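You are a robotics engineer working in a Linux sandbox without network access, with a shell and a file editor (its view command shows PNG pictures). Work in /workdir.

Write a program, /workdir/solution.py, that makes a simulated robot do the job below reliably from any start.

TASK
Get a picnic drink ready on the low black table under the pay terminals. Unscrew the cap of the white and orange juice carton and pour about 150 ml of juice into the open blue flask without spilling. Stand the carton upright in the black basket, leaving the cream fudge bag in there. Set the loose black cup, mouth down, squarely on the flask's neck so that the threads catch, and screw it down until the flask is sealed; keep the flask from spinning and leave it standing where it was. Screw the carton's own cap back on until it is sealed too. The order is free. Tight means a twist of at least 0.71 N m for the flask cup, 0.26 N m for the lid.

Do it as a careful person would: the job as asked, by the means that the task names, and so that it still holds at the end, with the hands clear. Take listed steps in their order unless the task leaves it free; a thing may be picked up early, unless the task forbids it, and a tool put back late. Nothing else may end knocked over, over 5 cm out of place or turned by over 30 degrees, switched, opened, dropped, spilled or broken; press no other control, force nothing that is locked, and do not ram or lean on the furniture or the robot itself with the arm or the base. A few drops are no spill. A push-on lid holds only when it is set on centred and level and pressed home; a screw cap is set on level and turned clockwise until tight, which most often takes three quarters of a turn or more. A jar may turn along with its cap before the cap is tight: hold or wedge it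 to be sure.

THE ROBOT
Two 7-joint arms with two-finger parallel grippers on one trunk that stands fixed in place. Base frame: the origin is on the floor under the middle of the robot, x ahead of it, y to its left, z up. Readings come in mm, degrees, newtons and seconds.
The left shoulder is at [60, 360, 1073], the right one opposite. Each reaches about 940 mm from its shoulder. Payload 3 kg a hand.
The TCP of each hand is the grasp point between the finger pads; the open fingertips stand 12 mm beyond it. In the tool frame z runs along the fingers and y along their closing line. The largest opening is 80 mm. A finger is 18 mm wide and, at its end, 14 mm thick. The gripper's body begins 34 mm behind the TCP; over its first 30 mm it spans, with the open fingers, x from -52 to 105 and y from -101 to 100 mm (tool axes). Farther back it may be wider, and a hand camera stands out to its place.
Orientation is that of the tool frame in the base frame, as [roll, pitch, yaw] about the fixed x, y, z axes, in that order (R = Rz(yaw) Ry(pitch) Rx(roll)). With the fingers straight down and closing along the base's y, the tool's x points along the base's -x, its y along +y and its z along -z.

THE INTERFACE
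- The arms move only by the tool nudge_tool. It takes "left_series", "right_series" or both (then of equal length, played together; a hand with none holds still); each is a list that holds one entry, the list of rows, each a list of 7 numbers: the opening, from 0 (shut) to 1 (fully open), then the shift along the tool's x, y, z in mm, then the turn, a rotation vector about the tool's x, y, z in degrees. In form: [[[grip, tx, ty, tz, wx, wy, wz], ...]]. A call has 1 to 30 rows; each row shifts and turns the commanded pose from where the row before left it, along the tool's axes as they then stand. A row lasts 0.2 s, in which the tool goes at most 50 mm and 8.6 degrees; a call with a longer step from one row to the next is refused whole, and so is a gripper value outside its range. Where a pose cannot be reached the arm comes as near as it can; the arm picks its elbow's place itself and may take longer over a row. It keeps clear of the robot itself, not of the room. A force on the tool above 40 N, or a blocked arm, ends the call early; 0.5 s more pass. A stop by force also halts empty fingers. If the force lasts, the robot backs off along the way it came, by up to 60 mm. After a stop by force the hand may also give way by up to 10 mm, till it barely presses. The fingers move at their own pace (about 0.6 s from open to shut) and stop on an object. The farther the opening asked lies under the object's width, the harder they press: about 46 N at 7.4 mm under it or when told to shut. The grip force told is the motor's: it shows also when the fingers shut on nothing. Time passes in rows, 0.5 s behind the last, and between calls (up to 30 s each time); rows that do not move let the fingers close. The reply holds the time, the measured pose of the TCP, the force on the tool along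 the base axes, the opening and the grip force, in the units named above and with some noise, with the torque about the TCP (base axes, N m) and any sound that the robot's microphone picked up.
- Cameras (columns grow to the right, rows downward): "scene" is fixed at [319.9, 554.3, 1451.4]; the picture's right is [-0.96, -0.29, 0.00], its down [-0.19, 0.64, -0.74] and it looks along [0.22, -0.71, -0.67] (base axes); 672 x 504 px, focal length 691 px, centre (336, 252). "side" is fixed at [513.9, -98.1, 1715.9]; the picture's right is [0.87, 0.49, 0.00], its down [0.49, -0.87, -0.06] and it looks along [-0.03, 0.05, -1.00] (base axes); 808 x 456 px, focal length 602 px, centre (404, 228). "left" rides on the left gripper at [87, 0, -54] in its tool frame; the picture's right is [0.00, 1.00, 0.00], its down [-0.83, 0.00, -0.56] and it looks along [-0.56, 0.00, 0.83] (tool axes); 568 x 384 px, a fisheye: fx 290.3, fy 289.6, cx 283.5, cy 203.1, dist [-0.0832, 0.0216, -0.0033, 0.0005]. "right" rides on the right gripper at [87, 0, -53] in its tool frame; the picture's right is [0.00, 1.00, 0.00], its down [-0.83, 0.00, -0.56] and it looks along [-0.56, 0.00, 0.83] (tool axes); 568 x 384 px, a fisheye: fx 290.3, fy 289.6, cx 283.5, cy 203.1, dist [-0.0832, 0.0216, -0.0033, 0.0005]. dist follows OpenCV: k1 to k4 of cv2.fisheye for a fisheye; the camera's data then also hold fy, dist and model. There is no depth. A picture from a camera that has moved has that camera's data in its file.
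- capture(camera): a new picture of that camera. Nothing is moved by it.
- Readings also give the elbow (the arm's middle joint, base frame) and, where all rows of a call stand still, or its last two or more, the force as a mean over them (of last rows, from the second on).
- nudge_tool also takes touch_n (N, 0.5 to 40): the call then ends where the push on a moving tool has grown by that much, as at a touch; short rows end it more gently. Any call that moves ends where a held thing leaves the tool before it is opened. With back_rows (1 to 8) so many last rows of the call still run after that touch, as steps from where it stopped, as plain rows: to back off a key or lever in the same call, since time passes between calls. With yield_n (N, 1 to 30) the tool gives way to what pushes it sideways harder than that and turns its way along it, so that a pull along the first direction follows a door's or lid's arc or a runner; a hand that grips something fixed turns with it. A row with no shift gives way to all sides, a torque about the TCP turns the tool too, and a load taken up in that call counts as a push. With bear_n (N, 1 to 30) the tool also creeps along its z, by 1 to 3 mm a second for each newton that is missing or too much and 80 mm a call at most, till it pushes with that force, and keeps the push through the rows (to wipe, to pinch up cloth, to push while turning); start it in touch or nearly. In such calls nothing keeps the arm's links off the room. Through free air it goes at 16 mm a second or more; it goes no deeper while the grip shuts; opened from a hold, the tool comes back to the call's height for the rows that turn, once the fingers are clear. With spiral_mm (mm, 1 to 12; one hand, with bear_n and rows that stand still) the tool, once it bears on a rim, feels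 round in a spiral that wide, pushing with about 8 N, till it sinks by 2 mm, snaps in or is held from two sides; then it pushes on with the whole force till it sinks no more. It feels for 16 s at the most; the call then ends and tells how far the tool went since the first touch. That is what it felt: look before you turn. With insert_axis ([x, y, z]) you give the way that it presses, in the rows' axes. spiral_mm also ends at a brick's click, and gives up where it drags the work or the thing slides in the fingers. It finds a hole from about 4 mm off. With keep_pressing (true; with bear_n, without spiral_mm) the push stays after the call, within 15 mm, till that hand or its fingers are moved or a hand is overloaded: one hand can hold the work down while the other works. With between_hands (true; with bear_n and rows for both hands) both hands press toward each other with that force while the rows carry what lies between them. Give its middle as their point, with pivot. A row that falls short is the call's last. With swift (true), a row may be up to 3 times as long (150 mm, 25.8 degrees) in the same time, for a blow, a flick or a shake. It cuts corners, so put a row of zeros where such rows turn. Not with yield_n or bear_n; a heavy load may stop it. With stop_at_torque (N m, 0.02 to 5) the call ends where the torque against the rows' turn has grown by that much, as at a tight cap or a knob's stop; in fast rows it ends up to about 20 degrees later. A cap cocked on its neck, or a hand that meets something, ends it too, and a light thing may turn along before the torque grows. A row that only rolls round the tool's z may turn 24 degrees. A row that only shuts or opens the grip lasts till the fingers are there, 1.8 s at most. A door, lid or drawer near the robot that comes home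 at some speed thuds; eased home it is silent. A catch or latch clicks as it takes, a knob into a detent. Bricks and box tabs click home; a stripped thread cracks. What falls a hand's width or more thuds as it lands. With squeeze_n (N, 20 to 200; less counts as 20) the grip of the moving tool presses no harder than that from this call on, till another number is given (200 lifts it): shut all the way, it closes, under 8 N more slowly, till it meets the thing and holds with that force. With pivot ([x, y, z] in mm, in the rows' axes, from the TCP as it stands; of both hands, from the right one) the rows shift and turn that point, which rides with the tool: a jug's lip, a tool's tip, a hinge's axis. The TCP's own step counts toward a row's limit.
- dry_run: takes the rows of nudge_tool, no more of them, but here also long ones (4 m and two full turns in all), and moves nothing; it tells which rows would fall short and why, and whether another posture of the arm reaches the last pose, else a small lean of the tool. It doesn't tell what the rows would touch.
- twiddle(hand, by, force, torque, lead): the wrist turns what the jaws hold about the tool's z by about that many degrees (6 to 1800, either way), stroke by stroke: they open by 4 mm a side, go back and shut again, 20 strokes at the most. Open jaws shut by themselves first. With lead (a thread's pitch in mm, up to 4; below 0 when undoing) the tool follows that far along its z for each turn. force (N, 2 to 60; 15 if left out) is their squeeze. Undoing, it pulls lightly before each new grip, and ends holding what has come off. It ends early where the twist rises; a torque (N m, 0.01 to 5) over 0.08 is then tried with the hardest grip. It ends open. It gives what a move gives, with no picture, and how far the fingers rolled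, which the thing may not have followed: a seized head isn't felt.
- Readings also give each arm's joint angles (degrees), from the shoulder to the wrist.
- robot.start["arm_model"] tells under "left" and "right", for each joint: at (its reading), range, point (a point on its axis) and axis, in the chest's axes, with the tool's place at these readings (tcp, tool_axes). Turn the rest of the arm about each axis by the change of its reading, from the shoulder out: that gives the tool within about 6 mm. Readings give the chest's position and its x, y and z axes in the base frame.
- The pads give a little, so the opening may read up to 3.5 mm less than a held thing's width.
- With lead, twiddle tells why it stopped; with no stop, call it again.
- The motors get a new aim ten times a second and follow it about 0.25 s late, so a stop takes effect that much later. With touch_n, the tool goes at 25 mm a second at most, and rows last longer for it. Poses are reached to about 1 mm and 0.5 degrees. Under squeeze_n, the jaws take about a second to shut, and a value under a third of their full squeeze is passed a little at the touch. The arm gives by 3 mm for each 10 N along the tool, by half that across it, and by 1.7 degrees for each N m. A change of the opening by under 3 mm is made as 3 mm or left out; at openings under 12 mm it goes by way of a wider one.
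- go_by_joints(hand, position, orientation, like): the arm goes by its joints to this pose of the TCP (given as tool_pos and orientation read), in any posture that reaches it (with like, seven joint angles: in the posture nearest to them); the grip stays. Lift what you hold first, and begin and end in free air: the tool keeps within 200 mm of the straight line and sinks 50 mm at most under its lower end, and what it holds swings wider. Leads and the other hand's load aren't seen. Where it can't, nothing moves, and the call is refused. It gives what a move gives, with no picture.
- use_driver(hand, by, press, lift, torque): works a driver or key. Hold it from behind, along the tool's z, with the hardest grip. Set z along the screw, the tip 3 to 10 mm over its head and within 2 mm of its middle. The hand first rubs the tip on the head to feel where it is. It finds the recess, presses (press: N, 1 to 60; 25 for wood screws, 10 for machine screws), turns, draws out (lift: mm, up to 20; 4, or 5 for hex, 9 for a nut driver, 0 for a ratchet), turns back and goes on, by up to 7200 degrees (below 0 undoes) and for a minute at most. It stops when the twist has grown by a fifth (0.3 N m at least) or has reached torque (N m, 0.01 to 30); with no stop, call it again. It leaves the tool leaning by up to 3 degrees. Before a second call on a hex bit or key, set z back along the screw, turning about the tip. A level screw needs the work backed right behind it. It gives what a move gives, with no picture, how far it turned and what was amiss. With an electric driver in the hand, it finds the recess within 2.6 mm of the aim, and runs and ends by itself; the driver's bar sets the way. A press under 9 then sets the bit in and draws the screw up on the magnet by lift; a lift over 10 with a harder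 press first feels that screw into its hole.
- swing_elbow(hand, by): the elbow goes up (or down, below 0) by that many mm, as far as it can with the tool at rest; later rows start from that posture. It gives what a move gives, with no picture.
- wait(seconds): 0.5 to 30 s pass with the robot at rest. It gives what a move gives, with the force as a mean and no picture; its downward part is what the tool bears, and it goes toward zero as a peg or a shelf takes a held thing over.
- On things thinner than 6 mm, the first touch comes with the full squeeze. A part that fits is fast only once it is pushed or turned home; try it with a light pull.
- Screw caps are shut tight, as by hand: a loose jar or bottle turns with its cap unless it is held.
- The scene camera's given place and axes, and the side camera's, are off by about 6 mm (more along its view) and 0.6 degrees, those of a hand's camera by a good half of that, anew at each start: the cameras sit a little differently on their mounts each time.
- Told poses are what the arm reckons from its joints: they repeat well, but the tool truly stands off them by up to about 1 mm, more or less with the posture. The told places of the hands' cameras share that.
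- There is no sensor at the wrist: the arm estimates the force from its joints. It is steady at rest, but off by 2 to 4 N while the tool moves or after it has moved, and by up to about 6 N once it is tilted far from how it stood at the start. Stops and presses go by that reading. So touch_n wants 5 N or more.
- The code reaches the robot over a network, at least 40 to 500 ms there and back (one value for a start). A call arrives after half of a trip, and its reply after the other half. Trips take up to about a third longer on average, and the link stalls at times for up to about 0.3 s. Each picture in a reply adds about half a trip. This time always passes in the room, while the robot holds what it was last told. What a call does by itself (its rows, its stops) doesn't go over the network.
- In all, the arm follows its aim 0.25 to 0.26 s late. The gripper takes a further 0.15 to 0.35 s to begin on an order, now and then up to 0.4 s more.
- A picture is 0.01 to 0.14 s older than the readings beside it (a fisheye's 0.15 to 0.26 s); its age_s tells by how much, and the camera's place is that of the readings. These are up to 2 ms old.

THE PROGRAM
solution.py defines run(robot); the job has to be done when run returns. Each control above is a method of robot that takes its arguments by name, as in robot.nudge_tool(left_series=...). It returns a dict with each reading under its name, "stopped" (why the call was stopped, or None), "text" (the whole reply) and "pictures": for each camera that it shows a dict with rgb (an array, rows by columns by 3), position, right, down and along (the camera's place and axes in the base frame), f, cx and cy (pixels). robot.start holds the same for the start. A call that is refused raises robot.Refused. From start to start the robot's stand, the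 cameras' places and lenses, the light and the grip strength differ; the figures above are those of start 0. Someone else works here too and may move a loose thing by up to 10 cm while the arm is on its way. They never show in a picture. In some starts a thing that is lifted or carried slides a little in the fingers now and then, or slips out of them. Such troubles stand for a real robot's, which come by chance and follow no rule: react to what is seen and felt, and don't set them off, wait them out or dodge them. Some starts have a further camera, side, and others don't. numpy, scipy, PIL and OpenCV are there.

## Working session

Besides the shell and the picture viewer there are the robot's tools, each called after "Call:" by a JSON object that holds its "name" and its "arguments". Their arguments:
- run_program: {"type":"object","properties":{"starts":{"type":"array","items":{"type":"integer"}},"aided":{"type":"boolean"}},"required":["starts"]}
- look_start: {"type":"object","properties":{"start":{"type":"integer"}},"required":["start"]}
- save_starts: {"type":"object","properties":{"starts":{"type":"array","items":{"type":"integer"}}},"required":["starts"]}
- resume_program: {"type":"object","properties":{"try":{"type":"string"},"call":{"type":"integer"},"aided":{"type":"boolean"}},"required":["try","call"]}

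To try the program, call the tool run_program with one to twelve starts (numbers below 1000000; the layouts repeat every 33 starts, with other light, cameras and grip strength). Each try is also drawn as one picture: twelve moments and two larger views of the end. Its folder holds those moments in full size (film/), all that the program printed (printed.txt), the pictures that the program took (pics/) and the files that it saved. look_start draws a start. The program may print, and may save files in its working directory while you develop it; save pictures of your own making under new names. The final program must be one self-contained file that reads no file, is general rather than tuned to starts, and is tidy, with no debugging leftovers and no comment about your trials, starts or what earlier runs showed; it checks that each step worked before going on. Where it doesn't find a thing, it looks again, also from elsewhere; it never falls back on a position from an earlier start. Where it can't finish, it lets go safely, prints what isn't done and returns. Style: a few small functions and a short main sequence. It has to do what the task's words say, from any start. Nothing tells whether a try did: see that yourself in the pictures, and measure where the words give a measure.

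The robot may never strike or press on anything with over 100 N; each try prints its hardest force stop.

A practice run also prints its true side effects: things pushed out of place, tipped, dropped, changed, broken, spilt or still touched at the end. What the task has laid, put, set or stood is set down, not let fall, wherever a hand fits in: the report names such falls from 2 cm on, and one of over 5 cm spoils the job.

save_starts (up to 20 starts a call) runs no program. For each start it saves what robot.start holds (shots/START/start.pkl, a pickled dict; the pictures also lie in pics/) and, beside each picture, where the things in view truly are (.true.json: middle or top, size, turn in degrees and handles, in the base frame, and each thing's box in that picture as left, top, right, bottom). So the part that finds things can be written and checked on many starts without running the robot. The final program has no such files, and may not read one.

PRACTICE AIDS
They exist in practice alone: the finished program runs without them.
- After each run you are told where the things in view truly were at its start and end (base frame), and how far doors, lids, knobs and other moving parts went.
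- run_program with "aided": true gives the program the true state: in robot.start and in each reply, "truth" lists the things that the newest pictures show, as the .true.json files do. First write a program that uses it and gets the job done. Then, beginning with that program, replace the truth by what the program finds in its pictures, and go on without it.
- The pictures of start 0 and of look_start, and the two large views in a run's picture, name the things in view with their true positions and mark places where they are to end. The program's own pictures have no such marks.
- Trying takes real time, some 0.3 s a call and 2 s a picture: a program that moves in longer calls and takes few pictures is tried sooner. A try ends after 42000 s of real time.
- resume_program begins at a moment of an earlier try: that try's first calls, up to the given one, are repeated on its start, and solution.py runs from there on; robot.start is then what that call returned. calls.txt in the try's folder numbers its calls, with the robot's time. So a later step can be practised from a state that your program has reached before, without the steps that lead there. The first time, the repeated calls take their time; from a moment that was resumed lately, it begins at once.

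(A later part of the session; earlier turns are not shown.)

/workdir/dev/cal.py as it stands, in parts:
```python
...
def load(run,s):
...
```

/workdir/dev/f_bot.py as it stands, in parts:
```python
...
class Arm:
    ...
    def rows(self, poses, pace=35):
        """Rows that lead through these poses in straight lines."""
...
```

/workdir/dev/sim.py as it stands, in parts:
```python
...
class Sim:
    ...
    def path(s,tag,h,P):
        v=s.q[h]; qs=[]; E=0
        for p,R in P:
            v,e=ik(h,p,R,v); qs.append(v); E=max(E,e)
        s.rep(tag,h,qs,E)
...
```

View /workdir/dev/m1.png

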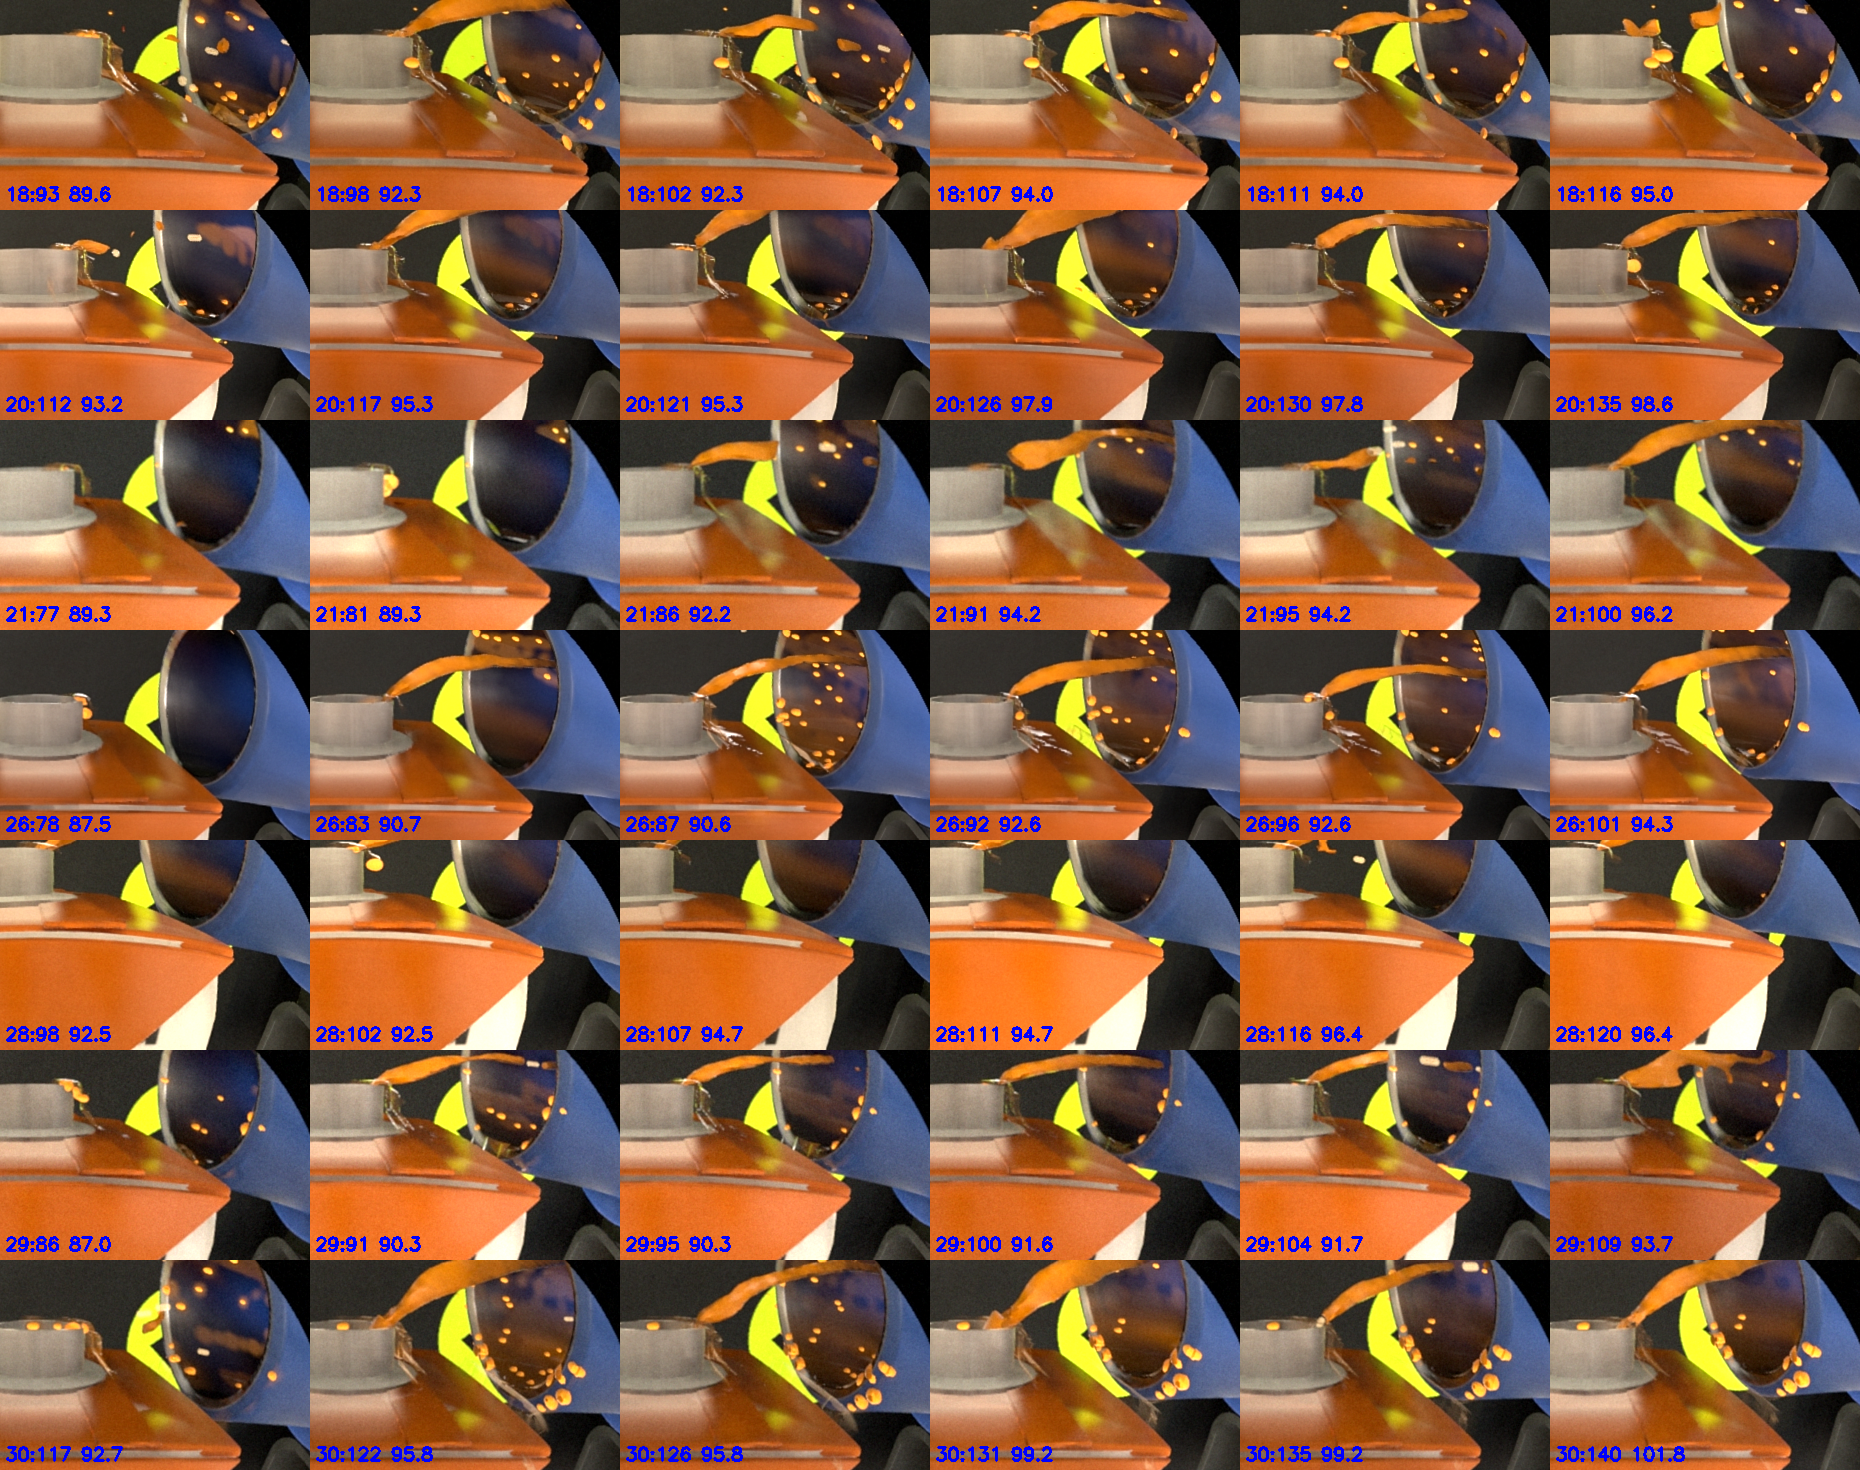

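View /workdir/dev/m2.png

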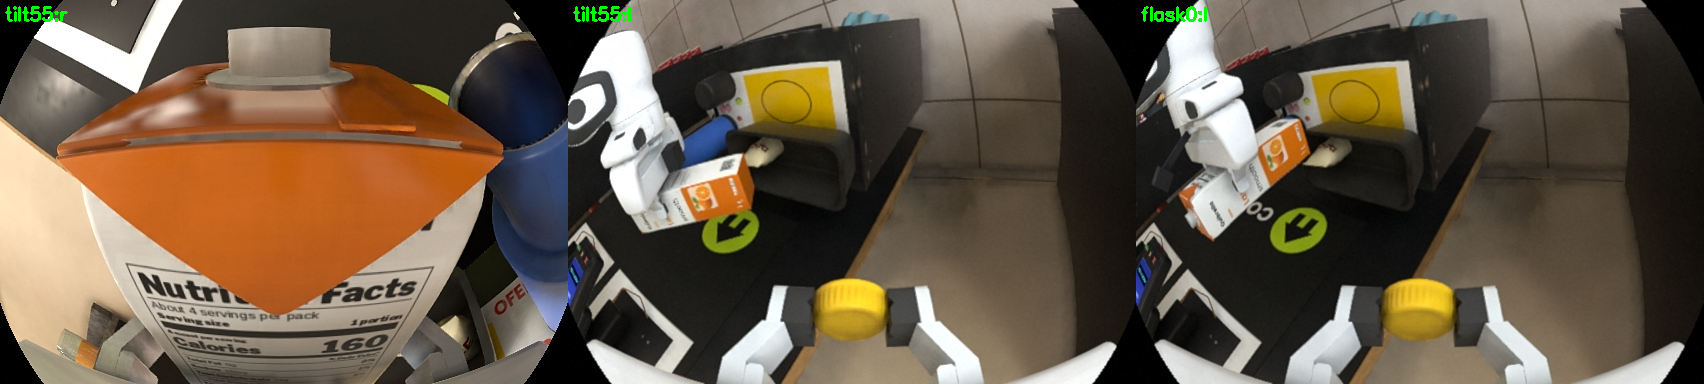

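View /workdir/dev/m3.png

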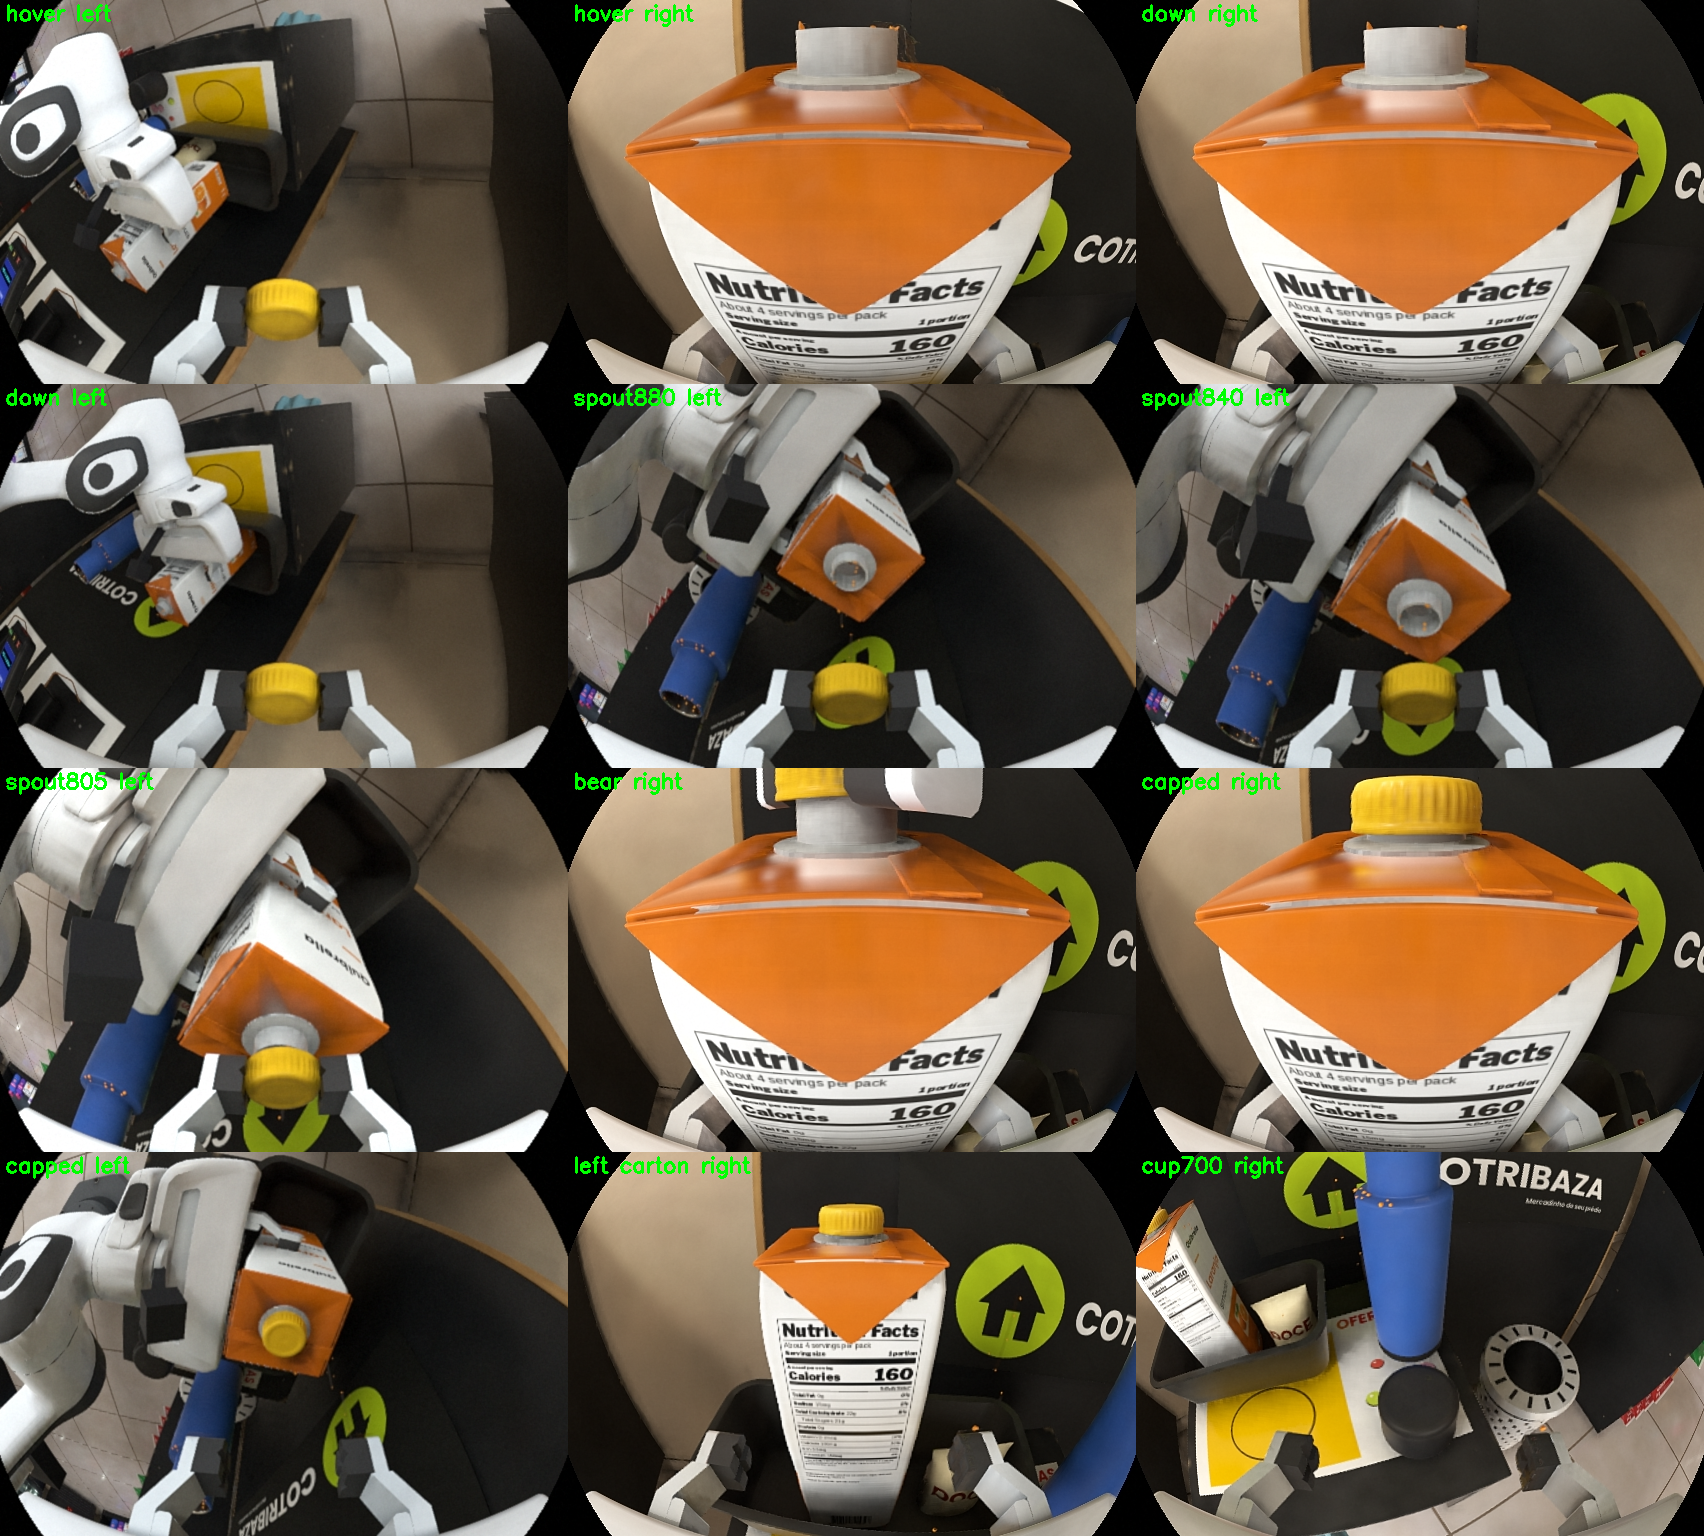

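```bash
cd /workdir/dev; for s in $(seq 100 111); do echo $s last wait $(grep wait ../runs/015_start$s/calls.txt | tail -1 | cut -d' ' -f1): $(ls ../runs/015_start$s/pics/*.png | xargs -n1 basename | cut -c1-5 | tail -n 16 | tr '\n' ' '); done
cat > pq.py <<'P'
import sys,cv2,glob,os,numpy as np
run=sys.argv[1]; rows=[]
for s in sys.argv[2:]:
    d=f'/workdir/runs/{run}_start{s}'
    L=[l.split() for l in open(d+'/calls.txt') if l[0].isdigit()]
    last=max(int(l[0]) for l in L if l[3]=='wait')
    c=[f for f in sorted(glob.glob(d+'/pics/*_right.png')) if int(os.path.basename(f)[:3])<=last+1][-6:]
    ims=[]
    for f in c:
        im=cv2.imread(f)[0:210,250:560]; im=np.clip(im*1.4,0,255).astype(np.uint8); cv2.putText(im,f'{s}:{os.path.basename(f)[:3]}/{last}',(5,200),0,.6,(255,0,0),2); ims.append(im)
    rows.append(np.hstack(ims))
cv2.imwrite(f'pour{run}.png',np.vstack(rows))
ims=[]
for s in sys.argv[2:]:
    im=cv2.imread(f'/workdir/runs/{run}_start{s}/film.png')[600:,660:1260].copy(); cv2.putText(im,s,(5,390),0,.9,(0,255,255),2); ims.append(im)
cv2.imwrite(f'end{run}.png',np.vstack([np.hstack(ims[i:i+3]) for i in range(0,12,3)]))
P
python3 pq.py 015 $(seq 100 111) && ls -la pour015.png end015.png
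```

```text
100 last wait 132: 174_l 176_l 178_l 180_l 188_r 193_r 195_r 200_r 202_r 204_r 206_r 208_r 216_r 218_r 225_l 227_l
101 last wait 119: 160_l 162_l 164_l 166_l 174_r 179_r 181_r 186_r 188_r 190_r 192_r 194_r 202_r 204_r 211_l 213_l
102 last wait 100: 141_l 144_l 146_l 148_l 154_r 159_r 162_r 166_r 168_r 170_r 172_r 175_r 183_r 185_r 191_l 194_l
103 last wait 119: 160_l 163_l 165_l 167_l 173_r 178_r 180_r 185_r 187_r 189_r 191_r 193_r 201_r 203_r 210_l 212_l
104 last wait 129: 169_l 171_l 173_l 175_l 181_r 186_r 188_r 193_r 195_r 197_r 199_r 201_r 209_r 211_r 218_l 220_l
105 last wait 142: 183_l 185_l 188_l 190_l 198_r 203_r 205_r 210_r 212_r 214_r 216_r 218_r 226_r 228_r 235_l 237_l
106 last wait 103: 144_l 147_l 149_l 151_l 157_r 162_r 165_r 169_r 171_r 173_r 175_r 178_r 186_r 188_r 195_l 197_l
107 last wait 101: 143_l 146_l 148_l 150_l 156_r 161_r 164_r 168_r 170_r 172_r 174_r 177_r 185_r 187_r 193_l 196_l
108 last wait 96: 149_l 152_l 154_l 156_l 162_r 167_r 170_r 174_r 176_r 178_r 180_r 183_r 191_r 193_r 199_l 201_l
109 last wait 118: 162_l 164_l 166_l 168_l 176_r 181_r 183_r 188_r 190_r 192_r 194_r 196_r 204_r 206_r 213_l 215_l
110 last wait 136: 178_l 180_l 182_l 184_l 192_r 197_r 199_r 204_r 206_r 208_r 210_r 212_r 220_r 222_r 229_l 231_l
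111 last wait 94: 136_l 139_l 141_l 143_l 151_r 156_r 159_r 163_r 165_r 167_r 169_r 172_r 180_r 182_r 188_l 190_l
-rw-r--r-- 1 agent agent 3027386 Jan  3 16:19 end015.png
-rw-r--r-- 1 agent agent 7242133 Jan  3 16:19 pour015.png
```

View /workdir/dev/pour015.png

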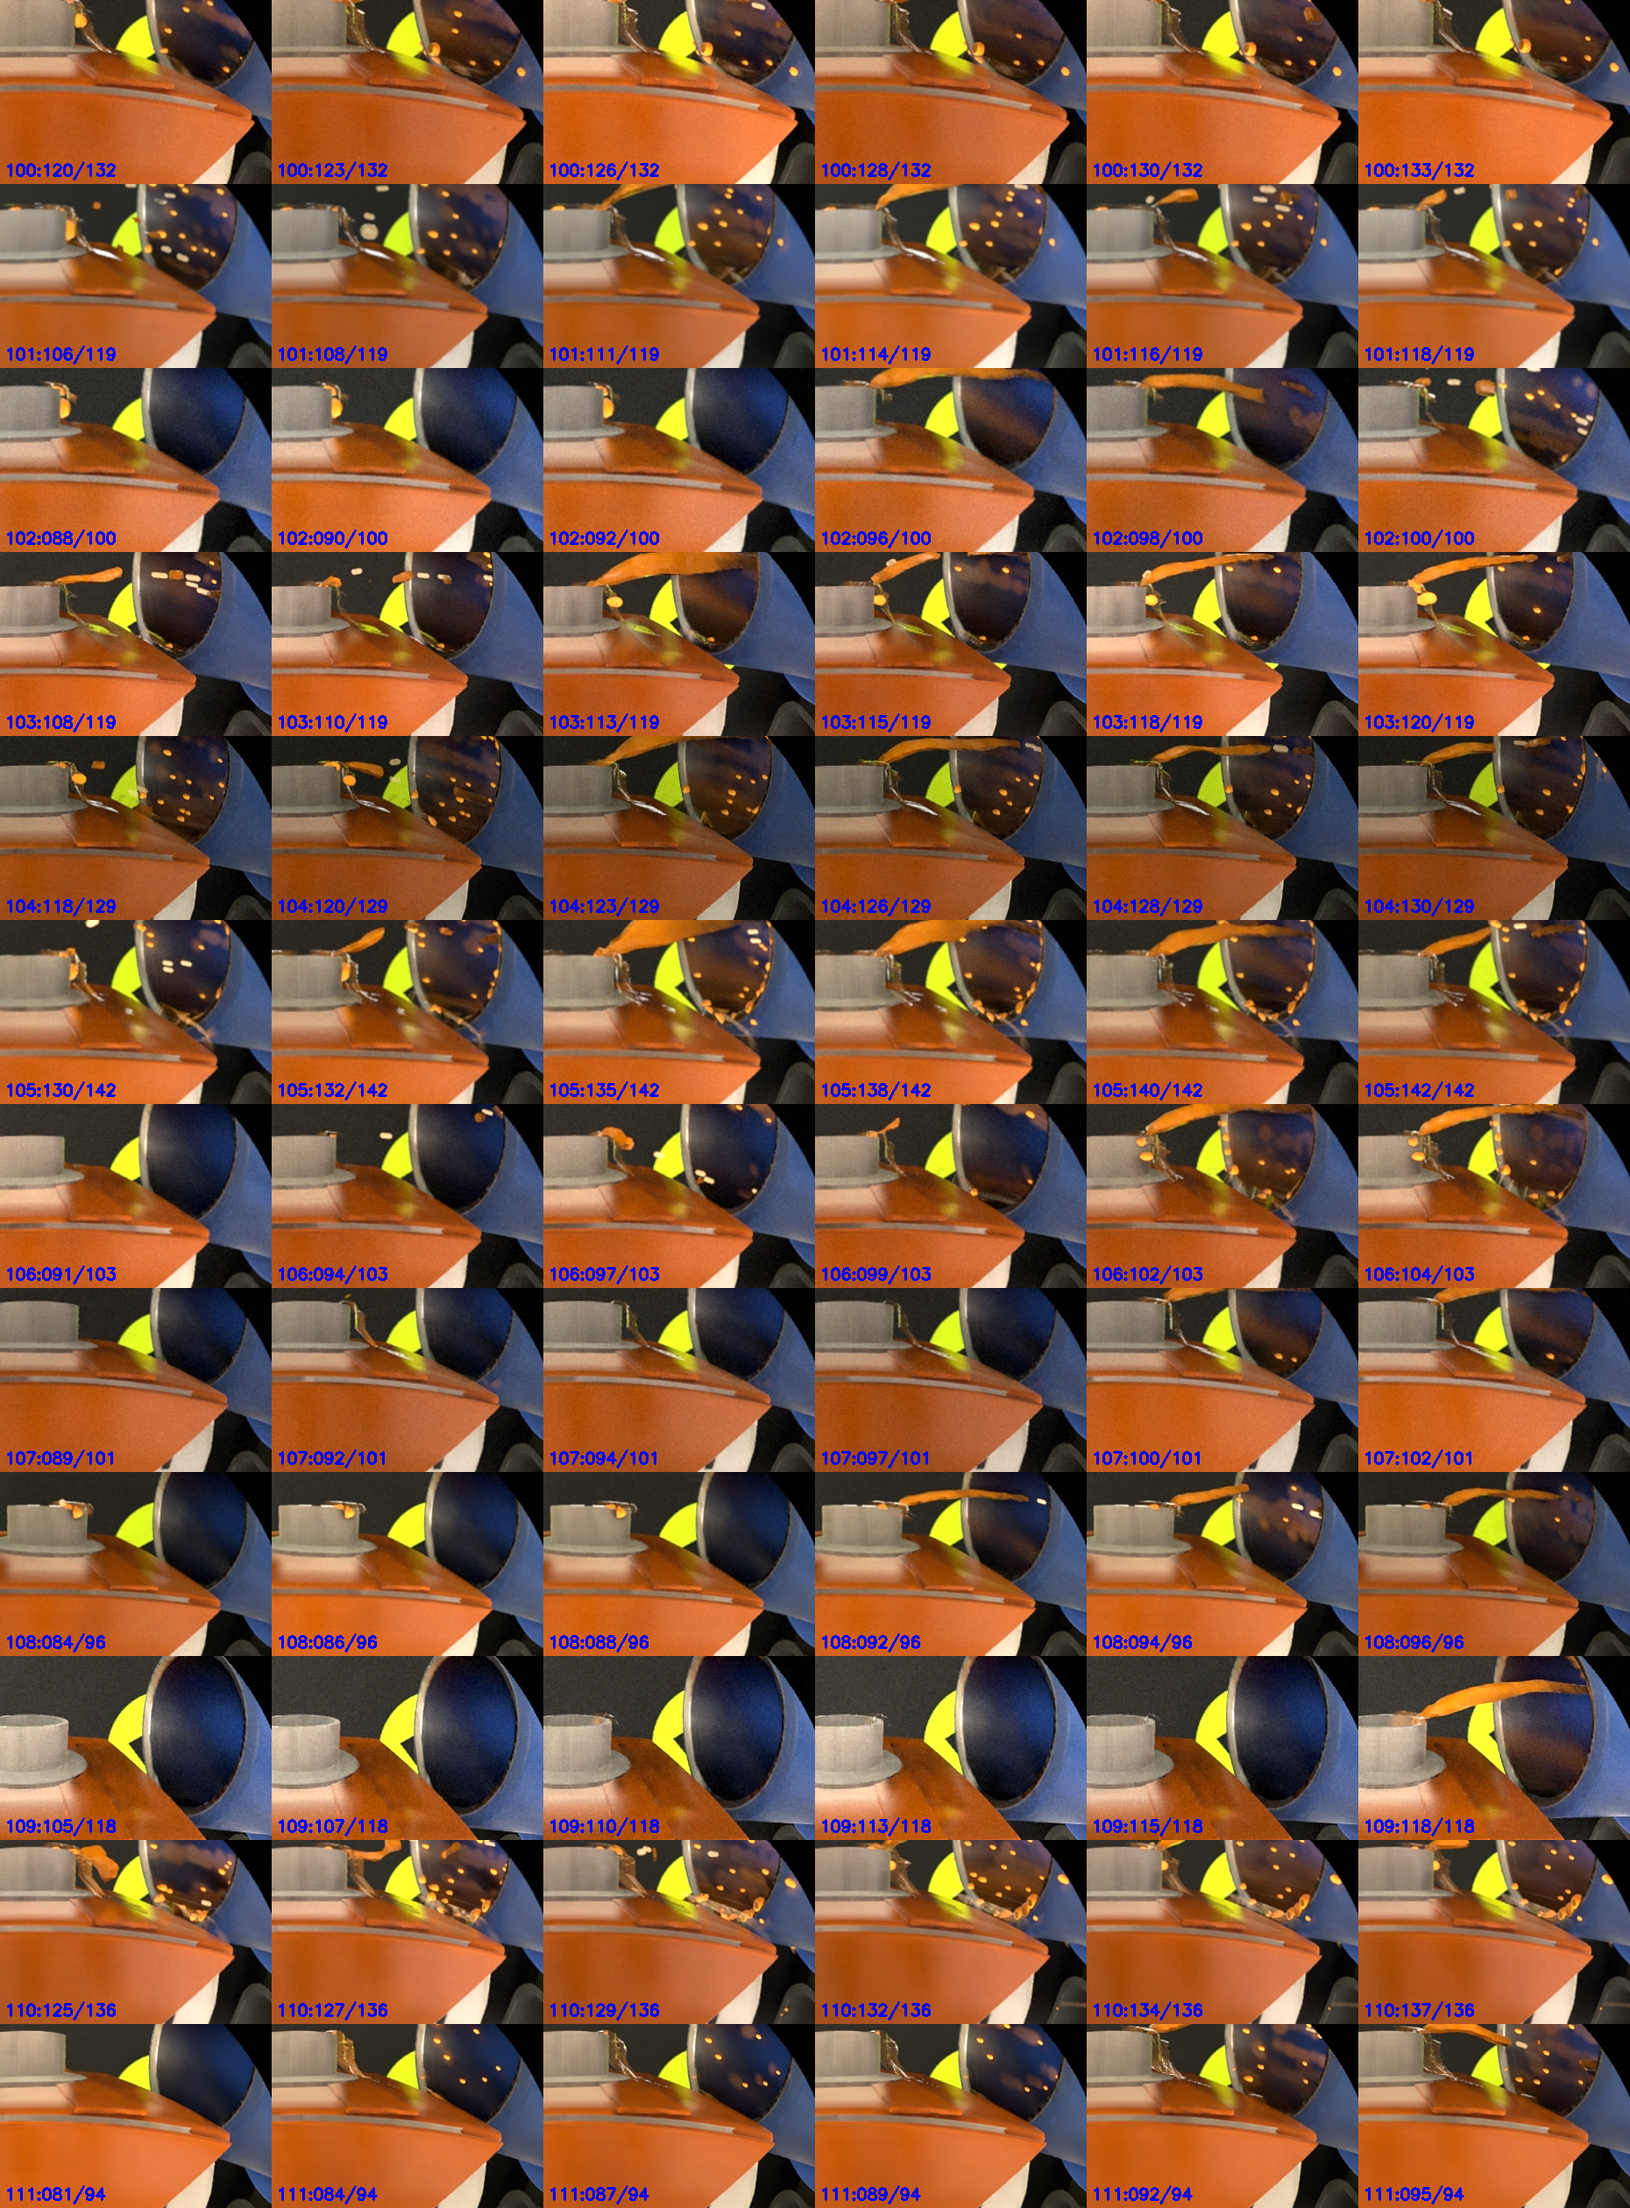

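View /workdir/dev/end015.png

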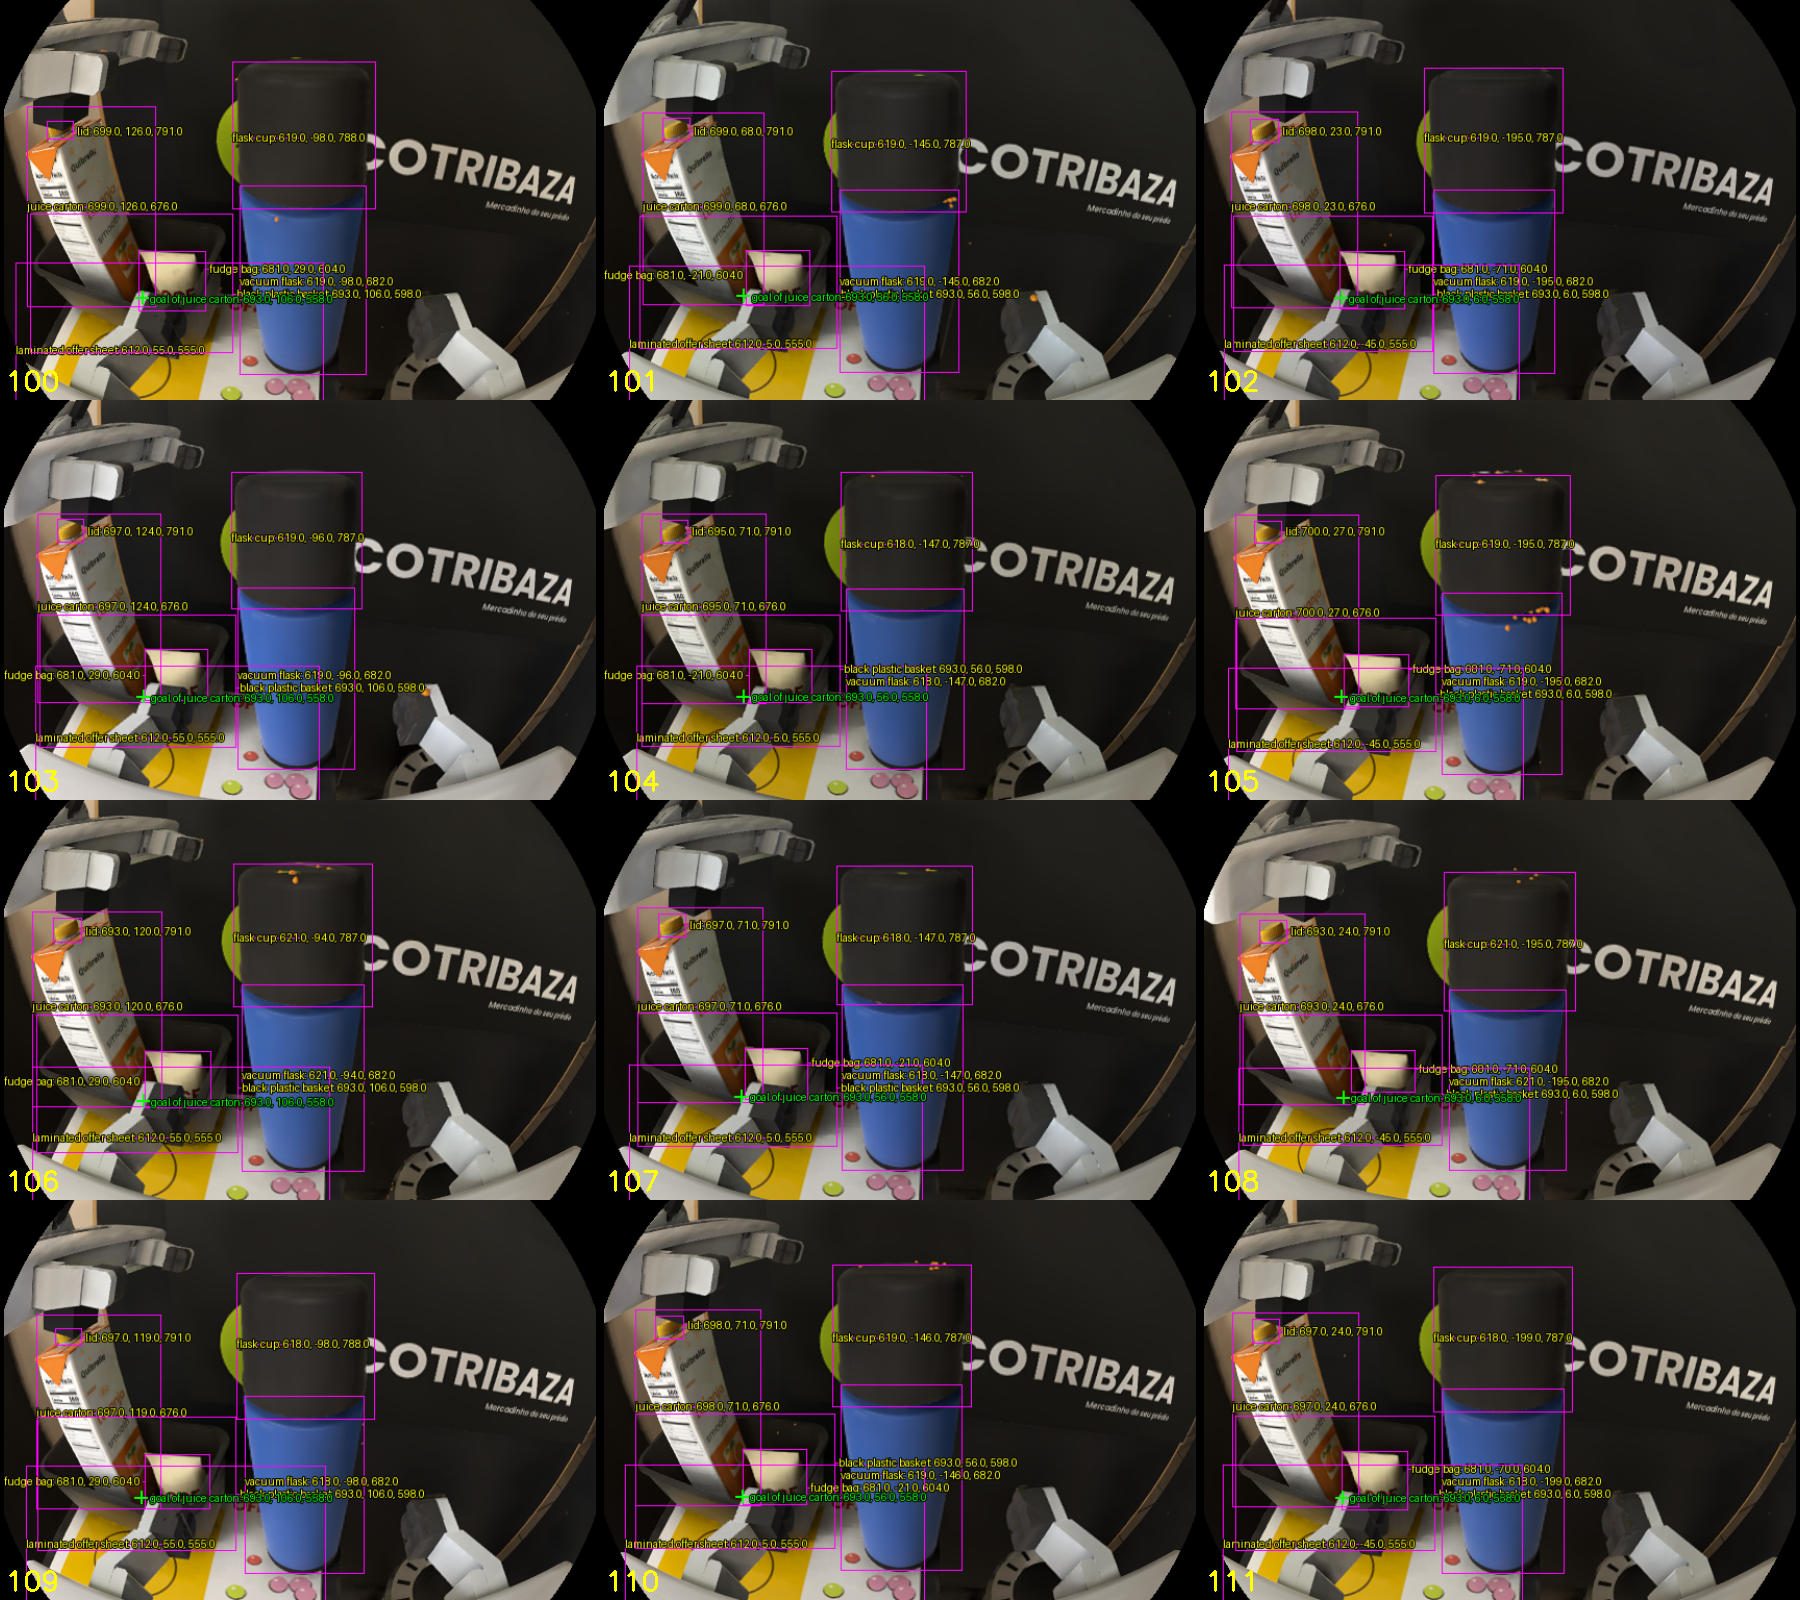

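```bash
cd /workdir/dev; cat ../runs/015_start109/pics/118_right.json; echo; python3 - <<'P'
import cv2,glob,os,json,numpy as np
rows=[]
for s in range(100,112):
    d=f'/workdir/runs/015_start{s}'; c=[]
    for f in sorted(glob.glob(d+'/pics/*_right.json')):
        j=json.load(open(f)); x=-0.83*np.array(j['down'])-0.56*np.array(j['along'])
        t=np.degrees(np.arccos(np.clip(x[2],-1,1)))
        if t>50 and abs(j['right'][2])>.7: c.append((f[:-4]+'png',t))
    print(s,len(c),' '.join('%.0f'%t for _,t in c[-18:]))
    ims=[]
    for f,t in c[-13::2]:
        im=cv2.imread(f)[0:190,290:560]; im=np.clip(im*1.4,0,255).astype(np.uint8); cv2.putText(im,f'{s}:{os.path.basename(f)[:3]} {t:.0f}',(5,180),0,.6,(255,0,0),2); ims.append(im)
    rows.append(np.hstack(ims))
cv2.imwrite('pour015b.png',np.vstack(rows))
P
```

```text
{"position": [560.1, -86.6, 845.6], "right": [0.0073, 0.0574, -0.9983], "down": [-0.4084, 0.9115, 0.0494], "along": [0.9128, 0.4073, 0.0301], "f": 290.3, "cx": 283.5, "cy": 203.1, "fy": 289.6, "dist": [-0.0832, 0.0216, -0.0033, 0.0005], "model": "fisheye", "age_s": 0.181}
100 45 88 88 91 91 91 91 94 94 94 94 96 96 96 96 99 99 99 99
101 39 87 87 87 90 90 90 90 93 93 93 93 95 95 95 95 97 97 97
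102 30 81 81 84 84 84 84 87 87 87 90 90 90 92 92 92 94 94 94
103 39 87 87 87 87 90 90 90 90 92 92 92 92 93 93 93 93 95 95
104 44 86 86 86 86 89 89 89 89 91 91 91 91 93 93 93 93 94 94
105 50 90 90 90 93 93 93 93 96 96 96 96 98 98 98 98 102 101 101
106 31 81 84 84 84 87 87 87 89 89 89 92 92 92 94 94 94 95 95
107 31 81 84 84 84 87 87 87 90 90 90 93 93 93 95 95 95 96 96
108 28 81 81 81 84 84 84 86 86 86 89 89 89 91 91 91 93 93 93
109 31 84 84 84 87 87 87 90 90 90 93 93 93 95 95 95 97 97 97
110 47 90 90 90 90 93 93 93 93 95 95 95 95 98 98 98 98 99 99
111 27 77 80 81 81 84 84 84 86 86 86 90 90 90 92 92 92 93 93
```

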